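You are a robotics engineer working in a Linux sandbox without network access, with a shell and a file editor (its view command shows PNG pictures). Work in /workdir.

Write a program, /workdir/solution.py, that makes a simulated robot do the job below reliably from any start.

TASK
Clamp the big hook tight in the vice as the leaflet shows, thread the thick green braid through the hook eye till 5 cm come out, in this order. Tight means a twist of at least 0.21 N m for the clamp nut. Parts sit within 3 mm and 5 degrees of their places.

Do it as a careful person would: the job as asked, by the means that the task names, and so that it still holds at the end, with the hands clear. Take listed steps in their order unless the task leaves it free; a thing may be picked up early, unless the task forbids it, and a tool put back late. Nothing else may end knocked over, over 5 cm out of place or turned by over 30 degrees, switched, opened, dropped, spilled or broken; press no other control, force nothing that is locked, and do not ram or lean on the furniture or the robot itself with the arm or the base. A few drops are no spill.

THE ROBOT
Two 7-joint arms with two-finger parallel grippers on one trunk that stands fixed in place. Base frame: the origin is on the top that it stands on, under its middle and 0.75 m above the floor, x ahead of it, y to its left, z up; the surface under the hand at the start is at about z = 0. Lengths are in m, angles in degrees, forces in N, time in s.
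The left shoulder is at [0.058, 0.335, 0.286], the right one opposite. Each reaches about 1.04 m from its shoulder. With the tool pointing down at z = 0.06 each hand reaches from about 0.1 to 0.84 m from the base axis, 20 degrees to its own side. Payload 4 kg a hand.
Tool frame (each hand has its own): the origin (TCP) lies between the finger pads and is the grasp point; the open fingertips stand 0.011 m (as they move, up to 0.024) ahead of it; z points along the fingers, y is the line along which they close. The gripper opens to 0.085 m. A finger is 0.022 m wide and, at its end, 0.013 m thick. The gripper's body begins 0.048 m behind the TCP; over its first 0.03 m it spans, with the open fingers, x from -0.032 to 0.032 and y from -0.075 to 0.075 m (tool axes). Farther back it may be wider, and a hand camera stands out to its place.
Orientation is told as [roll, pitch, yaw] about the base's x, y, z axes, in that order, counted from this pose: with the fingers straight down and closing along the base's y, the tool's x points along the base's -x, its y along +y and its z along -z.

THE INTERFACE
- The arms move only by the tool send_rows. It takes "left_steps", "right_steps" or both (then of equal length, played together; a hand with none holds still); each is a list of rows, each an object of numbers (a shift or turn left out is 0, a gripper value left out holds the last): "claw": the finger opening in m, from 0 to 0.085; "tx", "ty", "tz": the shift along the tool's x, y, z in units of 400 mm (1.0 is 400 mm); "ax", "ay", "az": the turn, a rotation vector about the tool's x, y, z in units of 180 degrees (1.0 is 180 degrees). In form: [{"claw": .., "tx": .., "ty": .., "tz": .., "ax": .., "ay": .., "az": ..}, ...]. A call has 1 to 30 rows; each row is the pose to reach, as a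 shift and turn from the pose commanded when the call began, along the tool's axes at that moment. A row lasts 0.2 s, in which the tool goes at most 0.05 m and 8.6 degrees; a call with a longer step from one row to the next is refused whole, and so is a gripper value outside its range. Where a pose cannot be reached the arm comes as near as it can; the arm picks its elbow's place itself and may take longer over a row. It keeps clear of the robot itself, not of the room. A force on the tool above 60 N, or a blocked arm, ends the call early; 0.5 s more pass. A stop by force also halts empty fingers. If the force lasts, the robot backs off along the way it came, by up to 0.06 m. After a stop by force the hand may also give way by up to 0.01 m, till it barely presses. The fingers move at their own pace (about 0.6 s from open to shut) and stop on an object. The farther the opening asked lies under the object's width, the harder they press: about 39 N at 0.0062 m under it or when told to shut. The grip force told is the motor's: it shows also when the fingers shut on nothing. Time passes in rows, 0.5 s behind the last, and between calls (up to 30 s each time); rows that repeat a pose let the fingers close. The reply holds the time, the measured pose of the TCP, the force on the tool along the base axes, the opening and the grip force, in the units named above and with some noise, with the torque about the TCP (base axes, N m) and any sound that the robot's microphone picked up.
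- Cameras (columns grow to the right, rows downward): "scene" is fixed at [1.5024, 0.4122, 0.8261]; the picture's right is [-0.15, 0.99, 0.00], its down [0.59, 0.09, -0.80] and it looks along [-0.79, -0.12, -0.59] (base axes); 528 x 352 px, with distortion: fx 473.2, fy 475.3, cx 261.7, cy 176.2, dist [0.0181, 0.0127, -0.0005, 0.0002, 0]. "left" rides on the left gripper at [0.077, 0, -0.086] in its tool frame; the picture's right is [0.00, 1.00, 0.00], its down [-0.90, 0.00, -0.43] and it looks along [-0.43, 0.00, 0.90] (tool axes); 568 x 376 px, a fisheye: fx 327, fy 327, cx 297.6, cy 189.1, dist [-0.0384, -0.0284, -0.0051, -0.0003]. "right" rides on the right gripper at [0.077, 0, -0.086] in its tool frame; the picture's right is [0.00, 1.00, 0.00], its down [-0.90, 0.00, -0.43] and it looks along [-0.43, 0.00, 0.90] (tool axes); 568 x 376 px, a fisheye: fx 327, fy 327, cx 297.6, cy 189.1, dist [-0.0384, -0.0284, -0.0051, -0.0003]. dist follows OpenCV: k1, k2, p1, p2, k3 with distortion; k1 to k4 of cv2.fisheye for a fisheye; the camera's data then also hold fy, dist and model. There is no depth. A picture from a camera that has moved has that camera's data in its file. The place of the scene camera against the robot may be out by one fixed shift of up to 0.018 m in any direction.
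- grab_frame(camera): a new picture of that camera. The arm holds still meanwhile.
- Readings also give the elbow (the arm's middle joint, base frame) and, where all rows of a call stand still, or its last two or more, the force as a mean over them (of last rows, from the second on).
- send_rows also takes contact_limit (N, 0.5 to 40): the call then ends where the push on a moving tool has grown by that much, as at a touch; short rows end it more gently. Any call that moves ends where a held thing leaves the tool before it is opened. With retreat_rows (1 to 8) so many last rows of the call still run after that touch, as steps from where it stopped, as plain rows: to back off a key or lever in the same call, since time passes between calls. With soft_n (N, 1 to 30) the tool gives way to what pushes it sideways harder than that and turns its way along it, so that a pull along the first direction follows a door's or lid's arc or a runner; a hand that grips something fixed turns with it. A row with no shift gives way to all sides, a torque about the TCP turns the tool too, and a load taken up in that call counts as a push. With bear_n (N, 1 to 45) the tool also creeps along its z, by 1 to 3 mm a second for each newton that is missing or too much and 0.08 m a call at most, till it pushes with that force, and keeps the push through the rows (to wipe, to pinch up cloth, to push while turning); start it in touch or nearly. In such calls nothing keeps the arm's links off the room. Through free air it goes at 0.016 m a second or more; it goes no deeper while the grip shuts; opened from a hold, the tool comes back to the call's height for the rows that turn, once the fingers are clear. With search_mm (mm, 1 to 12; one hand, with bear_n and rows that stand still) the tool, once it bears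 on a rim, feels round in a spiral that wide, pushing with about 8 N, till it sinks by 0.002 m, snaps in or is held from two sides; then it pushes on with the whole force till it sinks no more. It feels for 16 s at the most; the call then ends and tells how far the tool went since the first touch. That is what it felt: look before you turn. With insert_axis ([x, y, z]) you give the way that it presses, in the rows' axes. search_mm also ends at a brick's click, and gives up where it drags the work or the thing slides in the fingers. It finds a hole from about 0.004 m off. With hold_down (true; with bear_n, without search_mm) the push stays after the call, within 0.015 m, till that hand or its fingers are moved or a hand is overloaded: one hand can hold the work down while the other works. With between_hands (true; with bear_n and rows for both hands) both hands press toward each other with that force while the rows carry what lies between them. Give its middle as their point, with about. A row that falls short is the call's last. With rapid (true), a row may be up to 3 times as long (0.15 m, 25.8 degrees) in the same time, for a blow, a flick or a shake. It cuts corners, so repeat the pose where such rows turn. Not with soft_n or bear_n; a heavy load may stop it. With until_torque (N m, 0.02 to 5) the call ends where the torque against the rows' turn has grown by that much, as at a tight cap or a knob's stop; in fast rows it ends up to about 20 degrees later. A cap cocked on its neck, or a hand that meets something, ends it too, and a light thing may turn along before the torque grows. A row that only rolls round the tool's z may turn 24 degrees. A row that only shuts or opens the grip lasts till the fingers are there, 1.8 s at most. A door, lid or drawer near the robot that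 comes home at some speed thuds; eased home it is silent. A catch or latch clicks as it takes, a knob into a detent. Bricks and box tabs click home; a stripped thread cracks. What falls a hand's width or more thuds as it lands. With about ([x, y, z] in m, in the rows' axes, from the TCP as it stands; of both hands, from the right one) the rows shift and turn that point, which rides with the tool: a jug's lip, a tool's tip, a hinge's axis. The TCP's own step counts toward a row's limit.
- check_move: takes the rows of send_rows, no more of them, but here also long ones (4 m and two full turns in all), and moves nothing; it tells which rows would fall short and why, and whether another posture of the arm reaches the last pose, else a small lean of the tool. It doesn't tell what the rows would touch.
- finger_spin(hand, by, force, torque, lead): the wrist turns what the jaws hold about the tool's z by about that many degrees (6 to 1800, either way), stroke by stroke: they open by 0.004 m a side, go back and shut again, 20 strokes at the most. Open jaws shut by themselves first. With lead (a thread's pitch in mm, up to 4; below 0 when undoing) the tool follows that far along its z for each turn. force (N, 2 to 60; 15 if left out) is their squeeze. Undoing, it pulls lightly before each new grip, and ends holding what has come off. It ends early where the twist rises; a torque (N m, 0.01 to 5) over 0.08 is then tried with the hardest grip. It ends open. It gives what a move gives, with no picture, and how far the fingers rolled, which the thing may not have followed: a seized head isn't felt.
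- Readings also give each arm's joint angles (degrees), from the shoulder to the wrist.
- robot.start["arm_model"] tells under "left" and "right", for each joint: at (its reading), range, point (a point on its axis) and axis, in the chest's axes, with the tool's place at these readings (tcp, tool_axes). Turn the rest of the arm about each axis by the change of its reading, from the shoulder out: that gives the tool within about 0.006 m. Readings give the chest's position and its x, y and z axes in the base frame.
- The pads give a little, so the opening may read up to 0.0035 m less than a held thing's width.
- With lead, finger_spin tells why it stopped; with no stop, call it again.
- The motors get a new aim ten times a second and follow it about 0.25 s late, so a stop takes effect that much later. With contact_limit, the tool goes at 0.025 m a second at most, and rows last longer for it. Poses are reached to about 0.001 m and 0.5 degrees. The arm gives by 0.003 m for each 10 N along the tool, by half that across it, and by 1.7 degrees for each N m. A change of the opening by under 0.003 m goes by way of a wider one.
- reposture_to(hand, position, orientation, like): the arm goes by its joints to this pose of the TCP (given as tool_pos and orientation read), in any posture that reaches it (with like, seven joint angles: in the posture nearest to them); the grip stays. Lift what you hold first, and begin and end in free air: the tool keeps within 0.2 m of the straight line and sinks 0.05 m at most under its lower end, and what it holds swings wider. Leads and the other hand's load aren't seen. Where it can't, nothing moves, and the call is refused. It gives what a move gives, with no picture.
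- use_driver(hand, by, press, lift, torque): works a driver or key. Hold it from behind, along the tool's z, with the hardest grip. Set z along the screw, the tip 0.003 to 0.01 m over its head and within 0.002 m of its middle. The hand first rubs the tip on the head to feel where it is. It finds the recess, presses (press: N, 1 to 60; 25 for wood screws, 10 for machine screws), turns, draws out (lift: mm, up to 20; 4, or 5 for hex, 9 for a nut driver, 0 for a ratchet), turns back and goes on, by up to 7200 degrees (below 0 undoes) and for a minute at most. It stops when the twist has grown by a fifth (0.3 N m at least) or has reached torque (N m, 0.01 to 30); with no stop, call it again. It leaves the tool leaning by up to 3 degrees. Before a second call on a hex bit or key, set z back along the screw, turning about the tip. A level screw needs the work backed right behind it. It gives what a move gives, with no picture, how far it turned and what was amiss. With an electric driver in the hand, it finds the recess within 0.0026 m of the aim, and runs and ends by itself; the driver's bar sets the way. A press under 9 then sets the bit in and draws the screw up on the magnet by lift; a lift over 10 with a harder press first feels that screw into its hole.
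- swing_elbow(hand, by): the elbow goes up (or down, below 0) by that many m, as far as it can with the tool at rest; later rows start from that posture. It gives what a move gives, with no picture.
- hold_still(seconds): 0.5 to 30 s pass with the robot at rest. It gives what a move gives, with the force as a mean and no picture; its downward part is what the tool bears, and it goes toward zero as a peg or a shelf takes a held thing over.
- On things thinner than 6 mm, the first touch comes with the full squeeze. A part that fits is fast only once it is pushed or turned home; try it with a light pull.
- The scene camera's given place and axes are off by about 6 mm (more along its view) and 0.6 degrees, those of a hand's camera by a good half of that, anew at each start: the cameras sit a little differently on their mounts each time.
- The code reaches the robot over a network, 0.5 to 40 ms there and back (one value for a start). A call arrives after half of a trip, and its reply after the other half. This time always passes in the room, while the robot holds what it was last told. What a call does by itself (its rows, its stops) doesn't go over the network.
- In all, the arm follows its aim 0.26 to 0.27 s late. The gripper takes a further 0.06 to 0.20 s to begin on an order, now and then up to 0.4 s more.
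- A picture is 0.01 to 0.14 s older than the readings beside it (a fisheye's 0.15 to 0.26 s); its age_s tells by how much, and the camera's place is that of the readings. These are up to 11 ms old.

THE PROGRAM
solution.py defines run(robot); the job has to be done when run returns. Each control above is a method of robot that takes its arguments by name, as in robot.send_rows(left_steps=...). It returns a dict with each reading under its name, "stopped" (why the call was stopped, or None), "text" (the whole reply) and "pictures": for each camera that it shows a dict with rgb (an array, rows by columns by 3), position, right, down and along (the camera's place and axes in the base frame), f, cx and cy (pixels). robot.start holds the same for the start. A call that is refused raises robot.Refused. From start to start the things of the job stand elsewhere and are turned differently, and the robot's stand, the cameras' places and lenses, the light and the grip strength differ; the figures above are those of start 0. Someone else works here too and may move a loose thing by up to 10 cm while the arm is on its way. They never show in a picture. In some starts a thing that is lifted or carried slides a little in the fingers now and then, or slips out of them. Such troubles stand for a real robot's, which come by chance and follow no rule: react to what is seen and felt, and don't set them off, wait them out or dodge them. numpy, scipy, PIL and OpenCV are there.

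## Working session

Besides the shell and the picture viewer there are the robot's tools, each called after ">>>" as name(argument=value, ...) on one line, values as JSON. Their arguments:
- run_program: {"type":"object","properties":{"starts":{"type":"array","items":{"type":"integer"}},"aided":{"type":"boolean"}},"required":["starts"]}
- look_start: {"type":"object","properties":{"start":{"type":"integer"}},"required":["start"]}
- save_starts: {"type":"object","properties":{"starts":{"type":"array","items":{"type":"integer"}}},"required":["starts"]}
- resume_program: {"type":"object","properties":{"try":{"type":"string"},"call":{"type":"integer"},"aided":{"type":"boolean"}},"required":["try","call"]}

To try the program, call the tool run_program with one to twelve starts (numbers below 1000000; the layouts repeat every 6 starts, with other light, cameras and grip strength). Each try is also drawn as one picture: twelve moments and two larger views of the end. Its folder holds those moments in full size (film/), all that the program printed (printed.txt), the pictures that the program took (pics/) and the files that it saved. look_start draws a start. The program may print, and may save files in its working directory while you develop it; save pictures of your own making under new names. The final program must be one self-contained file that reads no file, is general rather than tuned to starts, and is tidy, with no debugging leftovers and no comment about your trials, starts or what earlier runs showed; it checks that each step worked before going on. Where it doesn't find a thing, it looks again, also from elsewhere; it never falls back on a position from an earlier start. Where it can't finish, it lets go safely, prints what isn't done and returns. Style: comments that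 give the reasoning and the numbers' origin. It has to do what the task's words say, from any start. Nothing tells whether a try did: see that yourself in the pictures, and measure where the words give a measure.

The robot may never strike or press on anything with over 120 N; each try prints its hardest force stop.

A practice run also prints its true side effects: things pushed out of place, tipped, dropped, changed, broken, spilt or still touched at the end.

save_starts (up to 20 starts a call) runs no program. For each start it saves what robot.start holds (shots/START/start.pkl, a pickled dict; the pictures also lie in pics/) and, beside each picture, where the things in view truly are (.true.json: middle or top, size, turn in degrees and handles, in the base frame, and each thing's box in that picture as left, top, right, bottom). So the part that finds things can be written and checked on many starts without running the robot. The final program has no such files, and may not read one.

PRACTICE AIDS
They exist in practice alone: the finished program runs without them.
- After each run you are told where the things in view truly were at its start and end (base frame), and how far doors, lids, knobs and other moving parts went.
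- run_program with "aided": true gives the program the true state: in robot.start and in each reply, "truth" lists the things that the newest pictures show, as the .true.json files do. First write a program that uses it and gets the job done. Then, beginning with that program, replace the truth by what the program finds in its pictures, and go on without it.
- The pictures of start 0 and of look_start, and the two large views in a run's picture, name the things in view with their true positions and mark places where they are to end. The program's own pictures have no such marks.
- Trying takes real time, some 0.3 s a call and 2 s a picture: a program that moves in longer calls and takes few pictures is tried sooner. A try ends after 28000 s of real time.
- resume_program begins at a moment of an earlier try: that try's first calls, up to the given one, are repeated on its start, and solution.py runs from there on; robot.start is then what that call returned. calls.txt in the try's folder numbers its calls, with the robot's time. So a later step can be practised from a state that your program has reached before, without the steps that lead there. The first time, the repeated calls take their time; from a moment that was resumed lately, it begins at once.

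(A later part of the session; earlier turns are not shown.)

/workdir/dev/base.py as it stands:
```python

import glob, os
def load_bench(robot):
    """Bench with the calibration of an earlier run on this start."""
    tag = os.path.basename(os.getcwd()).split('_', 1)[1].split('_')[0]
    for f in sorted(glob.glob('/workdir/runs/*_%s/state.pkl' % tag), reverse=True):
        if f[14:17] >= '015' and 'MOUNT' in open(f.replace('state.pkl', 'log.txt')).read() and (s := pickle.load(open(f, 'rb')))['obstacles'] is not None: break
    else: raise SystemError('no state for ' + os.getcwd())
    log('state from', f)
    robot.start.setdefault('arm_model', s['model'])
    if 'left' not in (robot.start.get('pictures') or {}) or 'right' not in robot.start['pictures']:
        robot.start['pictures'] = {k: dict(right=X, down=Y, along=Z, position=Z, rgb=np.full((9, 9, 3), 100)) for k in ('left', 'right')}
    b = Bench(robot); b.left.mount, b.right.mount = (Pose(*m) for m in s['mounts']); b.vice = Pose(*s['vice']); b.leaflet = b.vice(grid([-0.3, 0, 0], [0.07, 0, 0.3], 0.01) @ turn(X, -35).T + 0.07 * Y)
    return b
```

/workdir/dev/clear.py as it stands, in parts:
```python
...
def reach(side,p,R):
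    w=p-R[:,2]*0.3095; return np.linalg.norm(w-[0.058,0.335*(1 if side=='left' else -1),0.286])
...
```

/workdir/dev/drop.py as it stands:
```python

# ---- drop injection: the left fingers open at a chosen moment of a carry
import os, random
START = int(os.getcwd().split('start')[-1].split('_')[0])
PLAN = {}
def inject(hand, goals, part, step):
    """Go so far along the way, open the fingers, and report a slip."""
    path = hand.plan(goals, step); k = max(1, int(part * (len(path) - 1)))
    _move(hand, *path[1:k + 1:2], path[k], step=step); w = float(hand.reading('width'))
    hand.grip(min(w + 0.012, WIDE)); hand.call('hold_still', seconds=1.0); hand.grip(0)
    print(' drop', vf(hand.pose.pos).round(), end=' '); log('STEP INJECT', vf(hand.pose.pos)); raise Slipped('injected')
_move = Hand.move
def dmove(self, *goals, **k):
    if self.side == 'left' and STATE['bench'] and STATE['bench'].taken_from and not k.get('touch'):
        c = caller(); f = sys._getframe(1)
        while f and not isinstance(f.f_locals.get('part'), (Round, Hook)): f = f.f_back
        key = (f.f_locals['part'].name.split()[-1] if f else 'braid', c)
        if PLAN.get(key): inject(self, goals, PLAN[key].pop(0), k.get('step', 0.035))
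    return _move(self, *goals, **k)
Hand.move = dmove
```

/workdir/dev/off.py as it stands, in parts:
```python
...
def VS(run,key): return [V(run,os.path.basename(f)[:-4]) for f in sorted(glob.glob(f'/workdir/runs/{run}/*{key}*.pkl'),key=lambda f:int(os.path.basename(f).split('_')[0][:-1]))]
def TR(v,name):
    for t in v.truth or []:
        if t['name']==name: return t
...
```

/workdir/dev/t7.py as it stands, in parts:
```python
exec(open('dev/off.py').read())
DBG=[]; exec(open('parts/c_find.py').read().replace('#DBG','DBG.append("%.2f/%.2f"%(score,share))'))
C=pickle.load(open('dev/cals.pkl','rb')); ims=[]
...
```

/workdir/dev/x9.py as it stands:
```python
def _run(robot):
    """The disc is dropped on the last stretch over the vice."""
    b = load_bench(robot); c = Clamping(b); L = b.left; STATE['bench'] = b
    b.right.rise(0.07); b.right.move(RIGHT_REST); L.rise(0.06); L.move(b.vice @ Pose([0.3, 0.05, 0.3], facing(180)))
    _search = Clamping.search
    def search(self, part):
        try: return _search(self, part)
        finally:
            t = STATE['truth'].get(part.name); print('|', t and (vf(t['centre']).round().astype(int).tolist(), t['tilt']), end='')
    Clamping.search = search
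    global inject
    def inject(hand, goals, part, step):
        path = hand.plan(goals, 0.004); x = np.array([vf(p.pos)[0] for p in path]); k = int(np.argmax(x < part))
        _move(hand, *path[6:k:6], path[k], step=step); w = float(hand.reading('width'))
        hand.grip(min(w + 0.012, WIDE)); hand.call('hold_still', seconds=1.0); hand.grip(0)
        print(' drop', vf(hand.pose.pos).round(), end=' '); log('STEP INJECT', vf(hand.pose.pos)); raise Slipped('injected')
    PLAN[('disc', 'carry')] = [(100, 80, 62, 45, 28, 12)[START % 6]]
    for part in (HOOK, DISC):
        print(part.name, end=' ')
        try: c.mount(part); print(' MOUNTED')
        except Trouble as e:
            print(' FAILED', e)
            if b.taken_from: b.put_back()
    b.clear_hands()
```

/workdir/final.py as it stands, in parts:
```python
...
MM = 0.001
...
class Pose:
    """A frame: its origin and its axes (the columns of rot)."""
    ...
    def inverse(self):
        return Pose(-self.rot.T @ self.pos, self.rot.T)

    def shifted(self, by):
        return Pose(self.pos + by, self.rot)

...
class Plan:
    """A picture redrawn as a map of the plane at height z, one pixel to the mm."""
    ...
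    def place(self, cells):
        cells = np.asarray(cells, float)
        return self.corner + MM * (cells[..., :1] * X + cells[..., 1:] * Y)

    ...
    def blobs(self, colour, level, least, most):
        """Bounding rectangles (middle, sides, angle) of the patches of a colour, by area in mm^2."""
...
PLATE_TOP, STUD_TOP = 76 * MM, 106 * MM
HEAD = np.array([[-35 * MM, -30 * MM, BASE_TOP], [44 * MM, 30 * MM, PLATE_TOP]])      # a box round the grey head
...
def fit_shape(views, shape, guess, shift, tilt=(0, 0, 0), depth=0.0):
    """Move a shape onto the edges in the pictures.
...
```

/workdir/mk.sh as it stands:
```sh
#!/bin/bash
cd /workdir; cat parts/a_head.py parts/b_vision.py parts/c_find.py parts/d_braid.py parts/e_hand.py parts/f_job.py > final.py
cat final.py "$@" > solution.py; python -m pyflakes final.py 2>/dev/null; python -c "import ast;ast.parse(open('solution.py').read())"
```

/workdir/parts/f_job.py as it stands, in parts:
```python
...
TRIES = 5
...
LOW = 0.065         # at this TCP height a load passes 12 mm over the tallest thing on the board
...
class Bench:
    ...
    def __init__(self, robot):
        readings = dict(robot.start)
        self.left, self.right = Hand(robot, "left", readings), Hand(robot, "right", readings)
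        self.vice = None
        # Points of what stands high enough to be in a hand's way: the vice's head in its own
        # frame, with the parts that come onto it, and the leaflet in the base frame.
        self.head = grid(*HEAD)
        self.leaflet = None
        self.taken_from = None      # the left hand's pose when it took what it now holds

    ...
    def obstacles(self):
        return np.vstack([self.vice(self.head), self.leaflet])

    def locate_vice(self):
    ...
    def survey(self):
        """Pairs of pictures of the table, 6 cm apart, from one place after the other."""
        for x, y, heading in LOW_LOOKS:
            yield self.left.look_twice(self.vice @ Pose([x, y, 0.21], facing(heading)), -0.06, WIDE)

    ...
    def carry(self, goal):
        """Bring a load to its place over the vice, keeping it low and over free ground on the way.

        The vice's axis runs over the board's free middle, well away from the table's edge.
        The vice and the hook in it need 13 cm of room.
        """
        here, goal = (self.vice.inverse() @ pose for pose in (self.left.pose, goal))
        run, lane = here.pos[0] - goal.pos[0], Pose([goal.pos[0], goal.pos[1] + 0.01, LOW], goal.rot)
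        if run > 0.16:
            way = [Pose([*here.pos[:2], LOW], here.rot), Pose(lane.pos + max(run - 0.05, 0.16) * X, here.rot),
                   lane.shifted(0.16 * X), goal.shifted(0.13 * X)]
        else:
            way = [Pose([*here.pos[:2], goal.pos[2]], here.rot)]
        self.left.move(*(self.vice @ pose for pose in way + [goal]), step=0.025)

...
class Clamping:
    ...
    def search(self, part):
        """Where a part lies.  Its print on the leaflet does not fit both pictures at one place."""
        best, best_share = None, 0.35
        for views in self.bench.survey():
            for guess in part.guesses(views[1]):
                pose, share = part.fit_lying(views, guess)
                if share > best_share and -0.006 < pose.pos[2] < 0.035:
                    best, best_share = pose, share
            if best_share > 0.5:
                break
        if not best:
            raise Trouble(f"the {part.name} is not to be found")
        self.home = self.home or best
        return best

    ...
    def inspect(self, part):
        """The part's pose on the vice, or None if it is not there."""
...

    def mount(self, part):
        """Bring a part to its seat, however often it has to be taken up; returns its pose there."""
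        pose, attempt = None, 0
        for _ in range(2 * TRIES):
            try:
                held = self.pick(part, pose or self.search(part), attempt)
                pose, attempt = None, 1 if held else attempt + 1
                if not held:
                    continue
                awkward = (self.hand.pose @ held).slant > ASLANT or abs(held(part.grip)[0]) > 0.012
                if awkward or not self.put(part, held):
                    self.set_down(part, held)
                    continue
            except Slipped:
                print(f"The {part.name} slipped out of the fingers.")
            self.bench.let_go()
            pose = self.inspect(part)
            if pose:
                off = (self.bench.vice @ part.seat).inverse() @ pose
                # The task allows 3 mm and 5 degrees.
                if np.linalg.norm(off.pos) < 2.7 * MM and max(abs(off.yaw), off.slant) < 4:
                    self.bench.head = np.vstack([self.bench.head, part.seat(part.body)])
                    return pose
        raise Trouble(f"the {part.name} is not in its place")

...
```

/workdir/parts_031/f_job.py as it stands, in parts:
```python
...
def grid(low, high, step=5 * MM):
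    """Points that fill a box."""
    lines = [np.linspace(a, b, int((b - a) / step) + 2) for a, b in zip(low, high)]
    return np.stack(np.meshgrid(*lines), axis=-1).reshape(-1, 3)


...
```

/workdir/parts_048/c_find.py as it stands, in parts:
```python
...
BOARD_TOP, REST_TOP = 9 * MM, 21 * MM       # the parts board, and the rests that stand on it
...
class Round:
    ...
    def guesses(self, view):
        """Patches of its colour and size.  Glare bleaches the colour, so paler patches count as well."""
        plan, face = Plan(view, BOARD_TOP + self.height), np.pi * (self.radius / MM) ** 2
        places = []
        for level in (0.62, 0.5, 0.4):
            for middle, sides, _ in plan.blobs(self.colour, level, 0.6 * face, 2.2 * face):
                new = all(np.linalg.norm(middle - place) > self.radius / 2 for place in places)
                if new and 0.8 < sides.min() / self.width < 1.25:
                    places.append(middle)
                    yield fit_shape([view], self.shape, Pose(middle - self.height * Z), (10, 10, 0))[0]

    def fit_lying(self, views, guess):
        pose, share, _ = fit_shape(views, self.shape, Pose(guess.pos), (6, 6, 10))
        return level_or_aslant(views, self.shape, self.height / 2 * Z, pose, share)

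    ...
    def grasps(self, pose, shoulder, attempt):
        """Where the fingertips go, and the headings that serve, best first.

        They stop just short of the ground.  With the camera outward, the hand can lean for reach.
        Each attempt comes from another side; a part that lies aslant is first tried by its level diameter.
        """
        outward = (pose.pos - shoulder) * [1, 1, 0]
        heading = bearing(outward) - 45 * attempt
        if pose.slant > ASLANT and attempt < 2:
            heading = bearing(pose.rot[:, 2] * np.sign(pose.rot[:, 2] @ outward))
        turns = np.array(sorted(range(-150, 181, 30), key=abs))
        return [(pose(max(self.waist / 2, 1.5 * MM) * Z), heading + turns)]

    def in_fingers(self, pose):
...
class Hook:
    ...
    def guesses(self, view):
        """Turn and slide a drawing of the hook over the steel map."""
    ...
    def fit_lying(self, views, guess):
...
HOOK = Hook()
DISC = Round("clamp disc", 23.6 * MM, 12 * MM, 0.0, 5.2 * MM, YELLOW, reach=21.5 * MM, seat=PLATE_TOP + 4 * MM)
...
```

```bash
cd /workdir; python - <<'E'
import re
p='parts/f_job.py'; s=open(p).read()
def rep(a,b):
    global s
    assert s.count(a)==1,a
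    s=s.replace(a,b)
rep('''        The vice's axis runs over the board's free middle, well away from the table's edge.
        The vice and the hook in it need 13 cm of room.
        """
        here, goal = (self.vice.inverse() @ pose for pose in (self.left.pose, goal))
        run, lane = here.pos[0] - goal.pos[0], Pose([goal.pos[0], goal.pos[1] + 0.01, LOW], goal.rot)
        if run > 0.16:
            way = [Pose([*here.pos[:2], LOW], here.rot), Pose(lane.pos + max(run - 0.05, 0.16) * X, here.rot),
                   lane.shifted(0.16 * X), goal.shifted(0.13 * X)]
''','''        A lane 1 cm beside the vice's axis runs over the board's free middle, far from the table's
        edge, and keeps the disc's rim off the hook's shank.  Vice and hook need 13 cm of room.
        """
        here, goal = (self.vice.inverse() @ pose for pose in (self.left.pose, goal))
        high = goal.shifted(0.01 * Y)
        run, low = here.pos[0] - goal.pos[0], Pose([*high.pos[:2], LOW], goal.rot)
        if run > 0.16:
            way = [Pose([*here.pos[:2], LOW], here.rot), Pose(low.pos + max(run - 0.05, 0.16) * X, here.rot),
                   low.shifted(0.16 * X), high.shifted(0.13 * X), high]
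''')
rep('''        best, best_share = None, 0.35
        for views in self.bench.survey():
            for guess in part.guesses(views[1]):
                pose, share = part.fit_lying(views, guess)
                if share > best_share and -0.006 < pose.pos[2] < 0.035:
''','''        def borne(place):
            """As low as the table, board and rests, or fallen onto the vice's head."""
            on_head = np.linalg.norm(place - self.bench.vice(PLATE_TOP * Z)) < 0.05 and place[2] > PLATE_TOP - 0.008
            return on_head or -0.006 < place[2] < 0.035

        best, best_share = None, 0.35
        for views in self.bench.survey():
            for guess in part.guesses(views[1]):
                pose, share = part.fit_lying(views, guess)
                if share > best_share and borne(pose.pos):
''')
rep('''    def mount(self, part):
        """Bring a part to its seat, however often it has to be taken up; returns its pose there."""
        pose, attempt = None, 0
        for _ in range(2 * TRIES):
''','''    def sits(self, part, pose):
        """Whether a pose is that of the part's seat.  The task allows 3 mm and 5 degrees."""
        off = pose and (self.bench.vice @ part.seat).inverse() @ pose
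        return off and np.linalg.norm(off.pos) < 2.7 * MM and max(abs(off.yaw), off.slant) < 4

    def mount(self, part, pose=None):
        """Bring a part to its seat, however often it has to be taken up; returns its pose there."""
        attempt = 0
        for _ in range(2 * TRIES):
''')
rep('''            if pose:
                off = (self.bench.vice @ part.seat).inverse() @ pose
                # The task allows 3 mm and 5 degrees.
                if np.linalg.norm(off.pos) < 2.7 * MM and max(abs(off.yaw), off.slant) < 4:
                    self.bench.head = np.vstack([self.bench.head, part.seat(part.body)])
                    return pose
''','''            if self.sits(part, pose):
                self.bench.head = np.vstack([self.bench.head, part.seat(part.body)])
                return pose
            # The hook lies loose till the disc is on, so a falling disc may have knocked it off.
            if part is DISC and not pose and not self.sits(HOOK, hook := self.inspect(HOOK)):
                self.mount(HOOK, hook)
''')
open(p,'w').write(s)
p='parts/c_find.py'; s=open(p).read()
rep('''        plan, face = Plan(view, BOARD_TOP + self.height), np.pi * (self.radius / MM) ** 2
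        places = []
        for level in (0.62, 0.5, 0.4):
            for middle, sides, _ in plan.blobs(self.colour, level, 0.6 * face, 2.2 * face):
                new = all(np.linalg.norm(middle - place) > self.radius / 2 for place in places)
                if new and 0.8 < sides.min() / self.width < 1.25:
                    places.append(middle)
                    yield fit_shape([view], self.shape, Pose(middle - self.height * Z), (10, 10, 0))[0]
''','''        face, places = np.pi * (self.radius / MM) ** 2, []
        for plan in (Plan(view, ground + self.height) for ground in (BOARD_TOP, PLATE_TOP)):
            for level in (0.62, 0.5, 0.4):
                for middle, sides, _ in plan.blobs(self.colour, level, 0.6 * face, 2.2 * face):
                    new = all(np.linalg.norm(middle - place) > self.radius / 2 for place in places)
                    if new and 0.8 < sides.min() / self.width < 1.25:
                        places.append(middle)
                        yield fit_shape([view], self.shape, Pose(middle - self.height * Z), (10, 10, 0))[0]
''')
rep('''        return [(pose(max(self.waist / 2, 1.5 * MM) * Z), heading + turns)]
''','''        return [(pose(z * Z), heading + turns) for z in (max(self.waist / 2, 1.5 * MM), self.height / 2)]
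''')
rep('''        They stop just short of the ground.  With the camera outward, the hand can lean for reach.
        Each attempt comes from another side; a part that lies aslant is first tried by its level diameter.
''','''        They stop just short of the ground, or at half height where the vice is in their way.
        With the camera outward, the hand can lean for reach.  Each attempt comes from another
        side; a part that lies aslant is first tried by its level diameter.
''')
open(p,'w').write(s)
E
cat > dev/t67.py <<'E'
exec(open('/workdir/dev/off.py').read())
for k in (134,135,136,137):
    S=VS('049_start%d'%k,'search'); print('==',k,len(S))
    for a,b in zip(S[4::2],S[5::2]):
        t=TR(b,'clamp disc')
        out=[]
        for g in DISC.guesses(b):
            p,sh=DISC.fit_lying([a,b],g); out.append('%s sl %.0f sh %.2f'%((b.vice.inverse()(p(6e-3*Z))*1e3).round().astype(int).tolist(),p.slant,sh))
        print(b.name,t and (b.vice.inverse()(t['centre'])*1e3).round().astype(int).tolist(),out)
E
python dev/t67.py
```

```text
== 134 0
== 135 0
== 136 0
== 137 0
```

```bash
cd /workdir; ls runs/049_start136 | head -60; ls runs/049_start137 | grep pkl | tr '\n' ' '
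```

```text
01l_survey.pkl
02l_survey.pkl
03l_pick.pkl
04l_pick.pkl
05l_put.pkl
06l_inspect.pkl
07l_inspect.pkl
08l_inspect.pkl
09l_survey.pkl
10l_survey.pkl
11l_pick.pkl
12l_pick.pkl
13l_inspect.pkl
14l_inspect.pkl
15l_inspect.pkl
16l_inspect.pkl
17l_inspect.pkl
18l_inspect.pkl
19l_survey.pkl
20l_survey.pkl
21l_survey.pkl
22l_survey.pkl
23l_survey.pkl
24l_survey.pkl
25l_survey.pkl
26l_survey.pkl
27l_survey.pkl
28l_survey.pkl
29l_survey.pkl
30l_survey.pkl
calls.txt
film
film.png
log.txt
pics
printed.txt
solution.py
state.pkl
01l_survey.pkl 02l_survey.pkl 03l_pick.pkl 04l_pick.pkl 05l_put.pkl 06l_inspect.pkl 07l_inspect.pkl 08l_inspect.pkl 09l_survey.pkl 10l_survey.pkl 11l_pick.pkl 12l_pick.pkl 13l_inspect.pkl 14l_inspect.pkl 15l_inspect.pkl 16l_inspect.pkl 17l_inspect.pkl 18l_inspect.pkl 19l_survey.pkl 20l_survey.pkl 21l_survey.pkl 22l_survey.pkl 23l_survey.pkl 24l_survey.pkl 25l_survey.pkl 26l_survey.pkl 27l_survey.pkl 28l_survey.pkl 29l_survey.pkl 30l_survey.pkl state.pkl 
```

```bash
cd /workdir; sed -i "s/'search')/'survey')/" dev/t67.py; python dev/t67.py
```

```text
== 134 16
start134 20l_survey [81, 7, 20] []
start134 22l_survey [81, 7, 20] []
start134 24l_survey [81, 7, 20] []
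start134 26l_survey [81, 7, 20] []
start134 28l_survey [81, 7, 20] ['[-61, 153, 18] sl 0 sh 0.29']
start134 30l_survey [81, 7, 20] []
== 135 8
start135 20l_survey [100, 17, 20] []
start135 22l_survey [100, 17, 20] ['[100, 16, 18] sl 0 sh 0.84']
== 136 16
start136 20l_survey [36, 16, 83] []
start136 22l_survey [36, 16, 83] ['[37, 17, 85] sl 13 sh 0.80']
start136 24l_survey [36, 16, 83] ['[36, 17, 81] sl 0 sh 0.56']
start136 26l_survey [36, 16, 83] ['[37, 16, 84] sl 13 sh 0.80']
start136 28l_survey [36, 16, 83] ['[-49, 162, 16] sl 9 sh 0.39', '[36, 16, 82] sl 11 sh 0.75']
start136 30l_survey [36, 16, 83] []
== 137 16
start137 20l_survey [18, 2, 98] []
start137 22l_survey [18, 2, 98] ['[6, 1, 84] sl 0 sh 0.49']
start137 24l_survey [18, 2, 98] ['[15, 3, 96] sl 24 sh 0.39']
start137 26l_survey [18, 2, 98] ['[16, 0, 96] sl 43 sh 0.71']
start137 28l_survey [18, 2, 98] ['[9, 77, 11] sl 0 sh 0.18', '[-54, 180, 17] sl 9 sh 0.41']
start137 30l_survey [18, 2, 98] []
```

```bash
cd /workdir; ./mk.sh dev/hooks.py dev/base.py dev/drop.py dev/x9.py
```

```text
(no output)
```

>>> run_program(starts=[128,129,130,131,134,135,136,137], aided=true)

```text
start 128: the program ran to its end; ended at 207 s after 141 calls; force stops 0; side effects: none; picture: runs/050_start128/film.png
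truly, at the start (base frame, m): big hook middle [0.674, 0.281, 0.023], turned 45.0 degrees; clamp disc middle [0.755, 0.362, 0.015], turned 45.0 degrees; clamp nut middle [0.805, 0.412, 0.019], turned 45.0 degrees; thick green braid middle [0.64, 0.39, 0.012]; hook eye top [0.719, 0.299, 0.023], turned 45.0 degrees; rubber stamp middle [0.431, 0.629, 0.039], turned 135.0 degrees; lid middle [0.279, 0.633, 0.059], turned 45.0 degrees; batch card middle [0.527, 0.647, 0.0], turned 45.0 degrees; ink pad middle [0.453, 0.742, 0.008], turned 45.0 degrees; vice leaflet middle [0.241, 0.162, 0.133], turned 46.0 degrees; rig tub middle [0.279, 0.633, 0.03], turned 45.0 degrees; kitchen scale middle [0.417, 0.445, 0.009], turned 45.0 degrees; batch card middle [0.601, 0.566, 0.0], turned 49.0 degrees; kitchen scale tare button middle [0.517, 0.423, 0.019], slid to -0.0 (shut 0.0, open 0.002); ink pad lid middle [0.401, 0.794, 0.016], turned to 180.0 degrees (shut 0.0, open 180.0); tying vice middle [0.495, 0.177, 0.053], turned 45.0 degrees
truly, at the end (base frame, m): big hook middle [0.492, 0.174, 0.078], turned 46.0 degrees; clamp disc middle [0.471, 0.151, 0.086], turned -34.0 degrees; clamp nut middle [0.805, 0.412, 0.019], turned 45.0 degrees; thick green braid middle [0.64, 0.39, 0.012]; hook eye top [0.537, 0.193, 0.078], turned 46.0 degrees; kitchen scale tare button middle [0.517, 0.423, 0.019], slid to -0.0 (shut 0.0, open 0.002); vice parts board middle [0.688, 0.373, 0.011], turned 45.0 degrees; batch card middle [0.601, 0.566, 0.0], turned 49.0 degrees; kitchen scale middle [0.417, 0.445, 0.009], turned 45.0 degrees; tying vice middle [0.495, 0.177, 0.053], turned 45.0 degrees; rubber stamp middle [0.431, 0.629, 0.039], turned 135.0 degrees; batch card middle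 [0.527, 0.647, 0.0], turned 45.0 degrees
truly, parts that move: kitchen scale tare button slides from 0 (shut) to 2 (open) mm: -0 at the start, -0 to -0 on the way, -0 at the end; ink pad lid turns from 0 (shut) to 180 (open) degrees: 180 at the start, 180 to 180 on the way, 180 at the end; hook box lid turns from 0 (shut) to 160 (open) degrees: -0 at the start, -0 to -0 on the way, -0 at the end
big hook | ([236, -52, 23], 0) MOUNTED
clamp disc | ([350, -52, 15], 0) drop [ 59.  11. 144.] The clamp disc slipped out of the fingers.
| ([103, 13, 20], 180) MOUNTED

start 129: the program ran to its end; ended at 187 s after 127 calls; force stops 0; side effects: none; picture: runs/050_start129/film.png
truly, at the start (base frame, m): big hook middle [0.659, 0.254, 0.023], turned 44.0 degrees; clamp disc middle [0.742, 0.334, 0.015], turned 44.0 degrees; clamp nut middle [0.792, 0.383, 0.019], turned 44.0 degrees; thick green braid middle [0.627, 0.364, 0.012]; hook eye top [0.704, 0.272, 0.023], turned 44.0 degrees; vice leaflet middle [0.222, 0.18, 0.133], turned 40.0 degrees; kitchen scale middle [0.417, 0.445, 0.009], turned 45.0 degrees; tying vice middle [0.495, 0.177, 0.053], turned 45.0 degrees; kitchen scale tare button middle [0.517, 0.424, 0.019], slid to -0.0 (shut 0.0, open 0.002); lid middle [0.279, 0.633, 0.059], turned 45.0 degrees; rubber stamp middle [0.431, 0.629, 0.039], turned 135.0 degrees; rig tub middle [0.279, 0.633, 0.03], turned 45.0 degrees; batch card middle [0.527, 0.647, 0.0], turned 45.0 degrees; batch card middle [0.601, 0.566, 0.0], turned 49.0 degrees; hook box lid middle [0.124, 0.51, 0.029], turned to -0.0 degrees (shut 0.0, open 160.0); hook box middle [0.124, 0.51, 0.013], turned 69.0 degrees
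truly, at the end (base frame, m): big hook middle [0.493, 0.175, 0.078], turned 45.0 degrees; clamp disc middle [0.47, 0.152, 0.086], turned 85.0 degrees; clamp nut middle [0.792, 0.383, 0.019], turned 44.0 degrees; thick green braid middle [0.627, 0.364, 0.012]; hook eye top [0.538, 0.193, 0.078], turned 45.0 degrees; kitchen scale tare button middle [0.517, 0.424, 0.019], slid to -0.0 (shut 0.0, open 0.002); vice parts board middle [0.674, 0.346, 0.011], turned 44.0 degrees; batch card middle [0.601, 0.566, 0.0], turned 49.0 degrees; kitchen scale middle [0.417, 0.445, 0.009], turned 45.0 degrees; tying vice middle [0.495, 0.177, 0.053], turned 45.0 degrees; rubber stamp middle [0.431, 0.629, 0.039], turned 135.0 degrees; batch card middle [0.527, 0.647, 0.0], turned 45.0 degrees
truly, parts that move: kitchen scale tare button slides from 0 (shut) to 2 (open) mm: -0 at the start, -0 to -0 on the way, -0 at the end; hook box lid turns from 0 (shut) to 160 (open) degrees: -0 at the start, -0 to -0 on the way, -0 at the end
big hook | ([206, -61, 23], 0) MOUNTED
clamp disc | ([321, -63, 15], 0)The clamp disc slipped out of the fingers.
| ([281, 0, 15], 0) MOUNTED

start 130: the program ran to its end; ended at 188 s after 126 calls; force stops 0; side effects: none; picture: runs/050_start130/film.png
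truly, at the start (base frame, m): big hook middle [0.657, 0.269, 0.023], turned 41.0 degrees; clamp disc middle [0.745, 0.344, 0.015], turned 41.0 degrees; clamp nut middle [0.798, 0.39, 0.019], turned 41.0 degrees; thick green braid middle [0.632, 0.38, 0.012]; hook eye top [0.704, 0.284, 0.023], turned 41.0 degrees; vice leaflet middle [0.246, 0.169, 0.133], turned 48.0 degrees; lid middle [0.279, 0.633, 0.059], turned 45.0 degrees; rubber stamp middle [0.431, 0.629, 0.039], turned 135.0 degrees; tying vice middle [0.495, 0.177, 0.053], turned 45.0 degrees; kitchen scale middle [0.417, 0.445, 0.009], turned 45.0 degrees; kitchen scale tare button middle [0.517, 0.424, 0.019], slid to -0.0 (shut 0.0, open 0.002); rig tub middle [0.279, 0.633, 0.03], turned 45.0 degrees; batch card middle [0.527, 0.647, 0.0], turned 45.0 degrees; batch card middle [0.601, 0.566, 0.0], turned 49.0 degrees; ink pad middle [0.453, 0.742, 0.008], turned 45.0 degrees; hook box lid middle [0.124, 0.51, 0.029], turned to -0.0 degrees (shut 0.0, open 160.0)
truly, at the end (base frame, m): big hook middle [0.493, 0.174, 0.078], turned 45.0 degrees; clamp disc middle [0.47, 0.153, 0.086], turned 83.0 degrees; clamp nut middle [0.797, 0.39, 0.019], turned 41.0 degrees; thick green braid middle [0.632, 0.38, 0.012]; hook eye top [0.538, 0.192, 0.078], turned 45.0 degrees; kitchen scale tare button middle [0.517, 0.424, 0.019], slid to -0.0 (shut 0.0, open 0.002); vice parts board middle [0.678, 0.36, 0.011], turned 41.0 degrees; batch card middle [0.601, 0.566, 0.0], turned 49.0 degrees; kitchen scale middle [0.417, 0.445, 0.009], turned 45.0 degrees; tying vice middle [0.495, 0.177, 0.053], turned 45.0 degrees; rubber stamp middle [0.431, 0.629, 0.039], turned 135.0 degrees; batch card middle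 [0.527, 0.647, 0.0], turned 45.0 degrees
truly, parts that move: kitchen scale tare button slides from 0 (shut) to 2 (open) mm: -0 at the start, -0 to -0 on the way, -0 at the end; hook box lid turns from 0 (shut) to 160 (open) degrees: -0 at the start, -0 to -0 on the way, -0 at the end; ink pad lid turns from 0 (shut) to 180 (open) degrees: 180 at the start, 180 to 180 on the way, 180 at the end
big hook | ([214, -50, 23], 0) MOUNTED
clamp disc | ([330, -59, 15], 0)The clamp disc slipped out of the fingers.
| ([252, 9, 16], 3) MOUNTED

start 131: the program ran to its end; ended at 172 s after 111 calls; force stops 0; side effects: none; picture: runs/050_start131/film.png
truly, at the start (base frame, m): big hook middle [0.677, 0.264, 0.023], turned 43.0 degrees; clamp disc middle [0.761, 0.344, 0.015], turned 43.0 degrees; clamp nut middle [0.812, 0.392, 0.019], turned 43.0 degrees; thick green braid middle [0.646, 0.374, 0.012]; hook eye top [0.723, 0.281, 0.023], turned 43.0 degrees; vice leaflet middle [0.23, 0.176, 0.133], turned 48.0 degrees; kitchen scale middle [0.417, 0.445, 0.009], turned 45.0 degrees; kitchen scale tare button middle [0.517, 0.423, 0.019], slid to -0.0 (shut 0.0, open 0.002); tying vice middle [0.495, 0.177, 0.053], turned 45.0 degrees; rubber stamp middle [0.431, 0.629, 0.039], turned 135.0 degrees; lid middle [0.279, 0.633, 0.059], turned 45.0 degrees; batch card middle [0.601, 0.566, 0.0], turned 49.0 degrees; rig tub middle [0.279, 0.633, 0.03], turned 45.0 degrees; batch card middle [0.527, 0.647, 0.0], turned 45.0 degrees; vice parts board middle [0.694, 0.356, 0.011], turned 43.0 degrees; ink pad middle [0.453, 0.742, 0.008], turned 45.0 degrees
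truly, at the end (base frame, m): big hook middle [0.493, 0.174, 0.078], turned 45.0 degrees; clamp disc middle [0.418, 0.231, 0.019], turned 40.0 degrees; clamp nut middle [0.812, 0.392, 0.019], turned 43.0 degrees; thick green braid middle [0.646, 0.374, 0.012]; hook eye top [0.538, 0.192, 0.078], turned 45.0 degrees; kitchen scale tare button middle [0.517, 0.423, 0.019], slid to -0.0 (shut 0.0, open 0.002); vice parts board middle [0.694, 0.356, 0.011], turned 43.0 degrees; batch card middle [0.601, 0.566, 0.0], turned 49.0 degrees; kitchen scale middle [0.417, 0.445, 0.009], turned 45.0 degrees; tying vice middle [0.495, 0.177, 0.053], turned 45.0 degrees; rubber stamp middle [0.431, 0.629, 0.039], turned 135.0 degrees; batch card middle [0.527, 0.647, 0.0], turned 45.0 degrees
truly, parts that move: kitchen scale tare button slides from 0 (shut) to 2 (open) mm: -0 at the start, -0 to -0 on the way, -0 at the end
big hook | ([226, -67, 23], 0) MOUNTED
clamp disc | ([342, -70, 15], 0) drop [ 12.  11. 142.] The clamp disc slipped out of the fingers.
| ([20, 93, 19], 142) FAILED the hand cannot get at the clamp disc

start 134: the program ran to its end; ended at 168 s after 109 calls; force stops 0; side effects: none; picture: runs/050_start134/film.png
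truly, at the start (base frame, m): big hook middle [0.674, 0.281, 0.023], turned 45.0 degrees; clamp disc middle [0.755, 0.362, 0.015], turned 45.0 degrees; clamp nut middle [0.805, 0.412, 0.019], turned 45.0 degrees; thick green braid middle [0.64, 0.39, 0.012]; hook eye top [0.719, 0.299, 0.023], turned 45.0 degrees; vice leaflet middle [0.241, 0.162, 0.133], turned 46.0 degrees; kitchen scale middle [0.417, 0.445, 0.009], turned 45.0 degrees; rubber stamp middle [0.431, 0.629, 0.039], turned 135.0 degrees; lid middle [0.279, 0.633, 0.059], turned 45.0 degrees; kitchen scale tare button middle [0.517, 0.423, 0.019], slid to -0.0 (shut 0.0, open 0.002); tying vice middle [0.495, 0.177, 0.053], turned 45.0 degrees; batch card middle [0.527, 0.647, 0.0], turned 45.0 degrees; batch card middle [0.601, 0.566, 0.0], turned 49.0 degrees; ink pad middle [0.453, 0.742, 0.008], turned 45.0 degrees; hook box lid middle [0.124, 0.51, 0.029], turned to -0.0 degrees (shut 0.0, open 160.0); ink pad lid middle [0.401, 0.794, 0.016], turned to 180.0 degrees (shut 0.0, open 180.0)
truly, at the end (base frame, m): big hook middle [0.493, 0.174, 0.078], turned 45.0 degrees; clamp disc middle [0.528, 0.219, 0.02], turned -129.0 degrees; clamp nut middle [0.805, 0.412, 0.019], turned 45.0 degrees; thick green braid middle [0.64, 0.39, 0.012]; hook eye top [0.538, 0.192, 0.078], turned 45.0 degrees; kitchen scale tare button middle [0.517, 0.423, 0.019], slid to -0.0 (shut 0.0, open 0.002); vice parts board middle [0.688, 0.373, 0.011], turned 45.0 degrees; batch card middle [0.601, 0.566, 0.0], turned 49.0 degrees; kitchen scale middle [0.417, 0.445, 0.009], turned 45.0 degrees; tying vice middle [0.495, 0.177, 0.053], turned 45.0 degrees; rubber stamp middle [0.431, 0.629, 0.039], turned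 135.0 degrees; batch card middle [0.527, 0.647, 0.0], turned 45.0 degrees
truly, parts that move: kitchen scale tare button slides from 0 (shut) to 2 (open) mm: -0 at the start, -0 to -0 on the way, -0 at the end; hook box lid turns from 0 (shut) to 160 (open) degrees: -0 at the start, -0 to -0 on the way, -0 at the end; ink pad lid turns from 0 (shut) to 180 (open) degrees: 180 at the start, 180 to 180 on the way, 180 at the end
big hook | ([236, -52, 23], 0) MOUNTED
clamp disc | ([350, -52, 15], 0) drop [ 62.   9. 143.] The clamp disc slipped out of the fingers.
| ([89, 7, 20], 180) FAILED the hand cannot get at the clamp disc

start 135: the program ran to its end; ended at 208 s after 139 calls; force stops 0; side effects: none; picture: runs/050_start135/film.png
truly, at the start (base frame, m): big hook middle [0.659, 0.254, 0.023], turned 44.0 degrees; clamp disc middle [0.742, 0.334, 0.015], turned 44.0 degrees; clamp nut middle [0.792, 0.383, 0.019], turned 44.0 degrees; thick green braid middle [0.627, 0.364, 0.012]; hook eye top [0.704, 0.272, 0.023], turned 44.0 degrees; rubber stamp middle [0.431, 0.629, 0.039], turned 135.0 degrees; lid middle [0.279, 0.633, 0.059], turned 45.0 degrees; kitchen scale middle [0.417, 0.445, 0.009], turned 45.0 degrees; kitchen scale tare button middle [0.517, 0.423, 0.019], slid to -0.0 (shut 0.0, open 0.002); batch card middle [0.527, 0.647, 0.0], turned 45.0 degrees; vice leaflet middle [0.222, 0.18, 0.133], turned 40.0 degrees; batch card middle [0.601, 0.566, 0.0], turned 49.0 degrees; ink pad middle [0.453, 0.742, 0.008], turned 45.0 degrees; tying vice middle [0.495, 0.177, 0.053], turned 45.0 degrees; ink pad lid middle [0.401, 0.794, 0.016], turned to 180.0 degrees (shut 0.0, open 180.0); hook box lid middle [0.124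, 0.51, 0.029], turned to -0.0 degrees (shut 0.0, open 160.0)
truly, at the end (base frame, m): big hook middle [0.493, 0.175, 0.078], turned 45.0 degrees; clamp disc middle [0.493, 0.224, 0.02], turned -98.0 degrees; clamp nut middle [0.792, 0.383, 0.019], turned 44.0 degrees; thick green braid middle [0.627, 0.364, 0.012]; hook eye top [0.538, 0.193, 0.078], turned 45.0 degrees; kitchen scale tare button middle [0.517, 0.423, 0.019], slid to -0.0 (shut 0.0, open 0.002); vice parts board middle [0.675, 0.346, 0.011], turned 44.0 degrees; batch card middle [0.601, 0.566, 0.0], turned 49.0 degrees; kitchen scale middle [0.417, 0.445, 0.009], turned 45.0 degrees; tying vice middle [0.495, 0.177, 0.053], turned 45.0 degrees; rubber stamp middle [0.431, 0.629, 0.039], turned 135.0 degrees; batch card middle [0.527, 0.647, 0.0], turned 45.0 degrees
truly, parts that move: kitchen scale tare button slides from 0 (shut) to 2 (open) mm: -0 at the start, -0 to -0 on the way, -0 at the end; ink pad lid turns from 0 (shut) to 180 (open) degrees: 180 at the start, 180 to 180 on the way, 180 at the end; hook box lid turns from 0 (shut) to 160 (open) degrees: -0 at the start, -0 to -0 on the way, -0 at the end
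big hook | ([205, -62, 23], 0) MOUNTED
clamp disc | ([321, -65, 15], 0) drop [ 43.  10. 142.] The clamp disc slipped out of the fingers.
| ([67, 34, 20], 180) FAILED the hand cannot get at the clamp disc

start 136: the program ran to its end; ended at 144 s after 95 calls; force stops 0; side effects: none; picture: runs/050_start136/film.png
truly, at the start (base frame, m): big hook middle [0.657, 0.269, 0.023], turned 41.0 degrees; clamp disc middle [0.745, 0.344, 0.015], turned 41.0 degrees; clamp nut middle [0.798, 0.39, 0.019], turned 41.0 degrees; thick green braid middle [0.632, 0.38, 0.012]; hook eye top [0.704, 0.284, 0.023], turned 41.0 degrees; kitchen scale middle [0.417, 0.445, 0.009], turned 45.0 degrees; kitchen scale tare button middle [0.517, 0.423, 0.019], slid to -0.0 (shut 0.0, open 0.002); lid middle [0.279, 0.633, 0.059], turned 45.0 degrees; rubber stamp middle [0.431, 0.629, 0.039], turned 135.0 degrees; rig tub middle [0.279, 0.633, 0.03], turned 45.0 degrees; vice leaflet middle [0.246, 0.169, 0.133], turned 48.0 degrees; batch card middle [0.527, 0.647, 0.0], turned 45.0 degrees; batch card middle [0.601, 0.566, 0.0], turned 49.0 degrees; tying vice middle [0.495, 0.177, 0.053], turned 45.0 degrees; hook box lid middle [0.124, 0.51, 0.029], turned to -0.0 degrees (shut 0.0, open 160.0); ink pad middle [0.453, 0.742, 0.008], turned 45.0 degrees
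truly, at the end (base frame, m): big hook middle [0.491, 0.173, 0.078], turned 45.0 degrees; clamp disc middle [0.481, 0.194, 0.083], turned 23.0 degrees; clamp nut middle [0.798, 0.39, 0.019], turned 41.0 degrees; thick green braid middle [0.632, 0.38, 0.012]; hook eye top [0.536, 0.192, 0.076], turned 45.0 degrees; kitchen scale tare button middle [0.517, 0.423, 0.019], slid to -0.0 (shut 0.0, open 0.002); vice parts board middle [0.678, 0.36, 0.011], turned 41.0 degrees; batch card middle [0.601, 0.566, 0.0], turned 49.0 degrees; kitchen scale middle [0.417, 0.445, 0.009], turned 45.0 degrees; tying vice middle [0.495, 0.177, 0.053], turned 45.0 degrees; rubber stamp middle [0.431, 0.629, 0.039], turned 135.0 degrees; batch card middle [0.527, 0.647, 0.0], turned 45.0 degrees
truly, parts that move: kitchen scale tare button slides from 0 (shut) to 2 (open) mm: -0 at the start, -0 to -0 on the way, -0 at the end; hook box lid turns from 0 (shut) to 160 (open) degrees: -0 at the start, -0 to -0 on the way, -0 at the end
big hook | ([215, -49, 23], 0) MOUNTED
clamp disc | ([330, -58, 15], 0) drop [ 28.   9. 142.] The clamp disc slipped out of the fingers.
 FAILED the hand cannot get at the big hook

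start 137: the program ran to its end; ended at 185 s after 126 calls; force stops 0; side effects: none; picture: runs/050_start137/film.png
truly, at the start (base frame, m): big hook middle [0.677, 0.264, 0.023], turned 43.0 degrees; clamp disc middle [0.761, 0.344, 0.015], turned 43.0 degrees; clamp nut middle [0.812, 0.392, 0.019], turned 43.0 degrees; thick green braid middle [0.646, 0.374, 0.012]; hook eye top [0.723, 0.281, 0.023], turned 43.0 degrees; rubber stamp middle [0.431, 0.629, 0.039], turned 135.0 degrees; kitchen scale tare button middle [0.517, 0.423, 0.019], slid to -0.0 (shut 0.0, open 0.002); kitchen scale middle [0.417, 0.445, 0.009], turned 45.0 degrees; batch card middle [0.601, 0.566, 0.0], turned 49.0 degrees; batch card middle [0.527, 0.647, 0.0], turned 45.0 degrees; lid middle [0.279, 0.633, 0.059], turned 45.0 degrees; vice leaflet middle [0.23, 0.176, 0.133], turned 48.0 degrees; ink pad middle [0.453, 0.742, 0.008], turned 45.0 degrees; rig tub middle [0.279, 0.633, 0.03], turned 45.0 degrees; tying vice middle [0.495, 0.177, 0.053], turned 45.0 degrees; ink pad lid middle [0.401, 0.794, 0.016], turned to 180.0 degrees (shut 0.0, open 180.0)
truly, at the end (base frame, m): big hook middle [0.492, 0.174, 0.078], turned 46.0 degrees; clamp disc middle [0.47, 0.152, 0.086], turned 81.0 degrees; clamp nut middle [0.811, 0.391, 0.019], turned 43.0 degrees; thick green braid middle [0.646, 0.374, 0.012]; hook eye top [0.537, 0.193, 0.078], turned 46.0 degrees; kitchen scale tare button middle [0.517, 0.423, 0.019], slid to -0.0 (shut 0.0, open 0.002); vice parts board middle [0.693, 0.356, 0.011], turned 43.0 degrees; batch card middle [0.601, 0.566, 0.0], turned 49.0 degrees; kitchen scale middle [0.417, 0.445, 0.009], turned 45.0 degrees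; tying vice middle [0.495, 0.177, 0.053], turned 45.0 degrees; rubber stamp middle [0.431, 0.629, 0.039], turned 135.0 degrees; batch card middle [0.527, 0.647, 0.0], turned 45.0 degrees
truly, parts that move: kitchen scale tare button slides from 0 (shut) to 2 (open) mm: -0 at the start, -0 to -0 on the way, -0 at the end; ink pad lid turns from 0 (shut) to 180 (open) degrees: 180 at the start, 180 to 180 on the way, 180 at the end
big hook | ([226, -67, 23], 0) MOUNTED
clamp disc | ([342, -69, 15], 0)The clamp disc slipped out of the fingers.
| ([341, -70, 15], 0) MOUNTED
```

```bash
cd /workdir; python - <<'E'
p='parts/f_job.py'; s=open(p).read()
def rep(a,b):
    global s
    assert s.count(a)==1,a
    s=s.replace(a,b)
rep('''        A lane 1 cm beside the vice's axis runs over the board's free middle, far from the table's
        edge, and keeps the disc's rim off the hook's shank.  Vice and hook need 13 cm of room.
        """
        here, goal = (self.vice.inverse() @ pose for pose in (self.left.pose, goal))
        high = goal.shifted(0.01 * Y)
        run, low = here.pos[0] - goal.pos[0], Pose([*high.pos[:2], LOW], goal.rot)
        if run > 0.16:
            way = [Pose([*here.pos[:2], LOW], here.rot), Pose(low.pos + max(run - 0.05, 0.16) * X, here.rot),
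                   low.shifted(0.16 * X), high.shifted(0.13 * X), high]
''','''        The vice's axis runs over the board's free middle, well away from the table's edge.
        The vice and the hook in it need 13 cm of room.
        """
        here, goal = (self.vice.inverse() @ pose for pose in (self.left.pose, goal))
        run, lane = here.pos[0] - goal.pos[0], Pose([goal.pos[0], goal.pos[1] + 0.01, LOW], goal.rot)
        if run > 0.16:
            way = [Pose([*here.pos[:2], LOW], here.rot), Pose(lane.pos + max(run - 0.05, 0.16) * X, here.rot),
                   lane.shifted(0.16 * X), goal.shifted(0.13 * X)]
''')
rep('''    def sits(self, part, pose):
        """Whether a pose is that of the part's seat.  The task allows 3 mm and 5 degrees."""
        off = pose and (self.bench.vice @ part.seat).inverse() @ pose
        return off and np.linalg.norm(off.pos) < 2.7 * MM and max(abs(off.yaw), off.slant) < 4

    def mount(self, part, pose=None):
        """Bring a part to its seat, however often it has to be taken up; returns its pose there."""
        attempt = 0
        for _ in range(2 * TRIES):
''','''    def mount(self, part):
        """Bring a part to its seat, however often it has to be taken up; returns its pose there."""
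        pose, attempt = None, 0
        for _ in range(2 * TRIES):
''')
rep('''            if self.sits(part, pose):
                self.bench.head = np.vstack([self.bench.head, part.seat(part.body)])
                return pose
            # The hook lies loose till the disc is on, so a falling disc may have knocked it off.
            if part is DISC and not pose and not self.sits(HOOK, hook := self.inspect(HOOK)):
                self.mount(HOOK, hook)
''','''            if pose:
                off = (self.bench.vice @ part.seat).inverse() @ pose
                # The task allows 3 mm and 5 degrees.
                if np.linalg.norm(off.pos) < 2.7 * MM and max(abs(off.yaw), off.slant) < 4:
                    self.bench.seated.append(part)
                    return pose
            elif part is DISC and not self.inspect(HOOK):       # in falling, it has knocked the loose hook off
                self.bench.seated.remove(HOOK)
                self.mount(HOOK)
''')
rep('''        # Points of what stands high enough to be in a hand's way: the vice's head in its own
        # frame, with the parts that come onto it, and the leaflet in the base frame.
        self.head = grid(*HEAD)
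        self.leaflet = None
''','''        self.leaflet = None         # points of it, in the base frame
        self.seated = []            # the parts that are on the vice
''')
rep('''        return np.vstack([self.vice(self.head), self.leaflet])
''','''        """Points of what stands high enough to be in a hand's way."""
        head = np.vstack([grid(*HEAD)] + [part.seat(part.body) for part in self.seated])
        return np.vstack([self.vice(head), self.leaflet])
''')
open(p,'w').write(s)
E
grep -n "\.head" parts/*.py dev/hooks.py dev/base.py dev/x*.py; sed -i 's/(100, 80, 62, 45, 28, 12)\[START % 6\]/(75, 20, 62, 45, 28, 12)[START % 6]/' dev/x9.py; ./mk.sh dev/hooks.py dev/base.py dev/drop.py dev/x9.py
```

```text
(no output)
```

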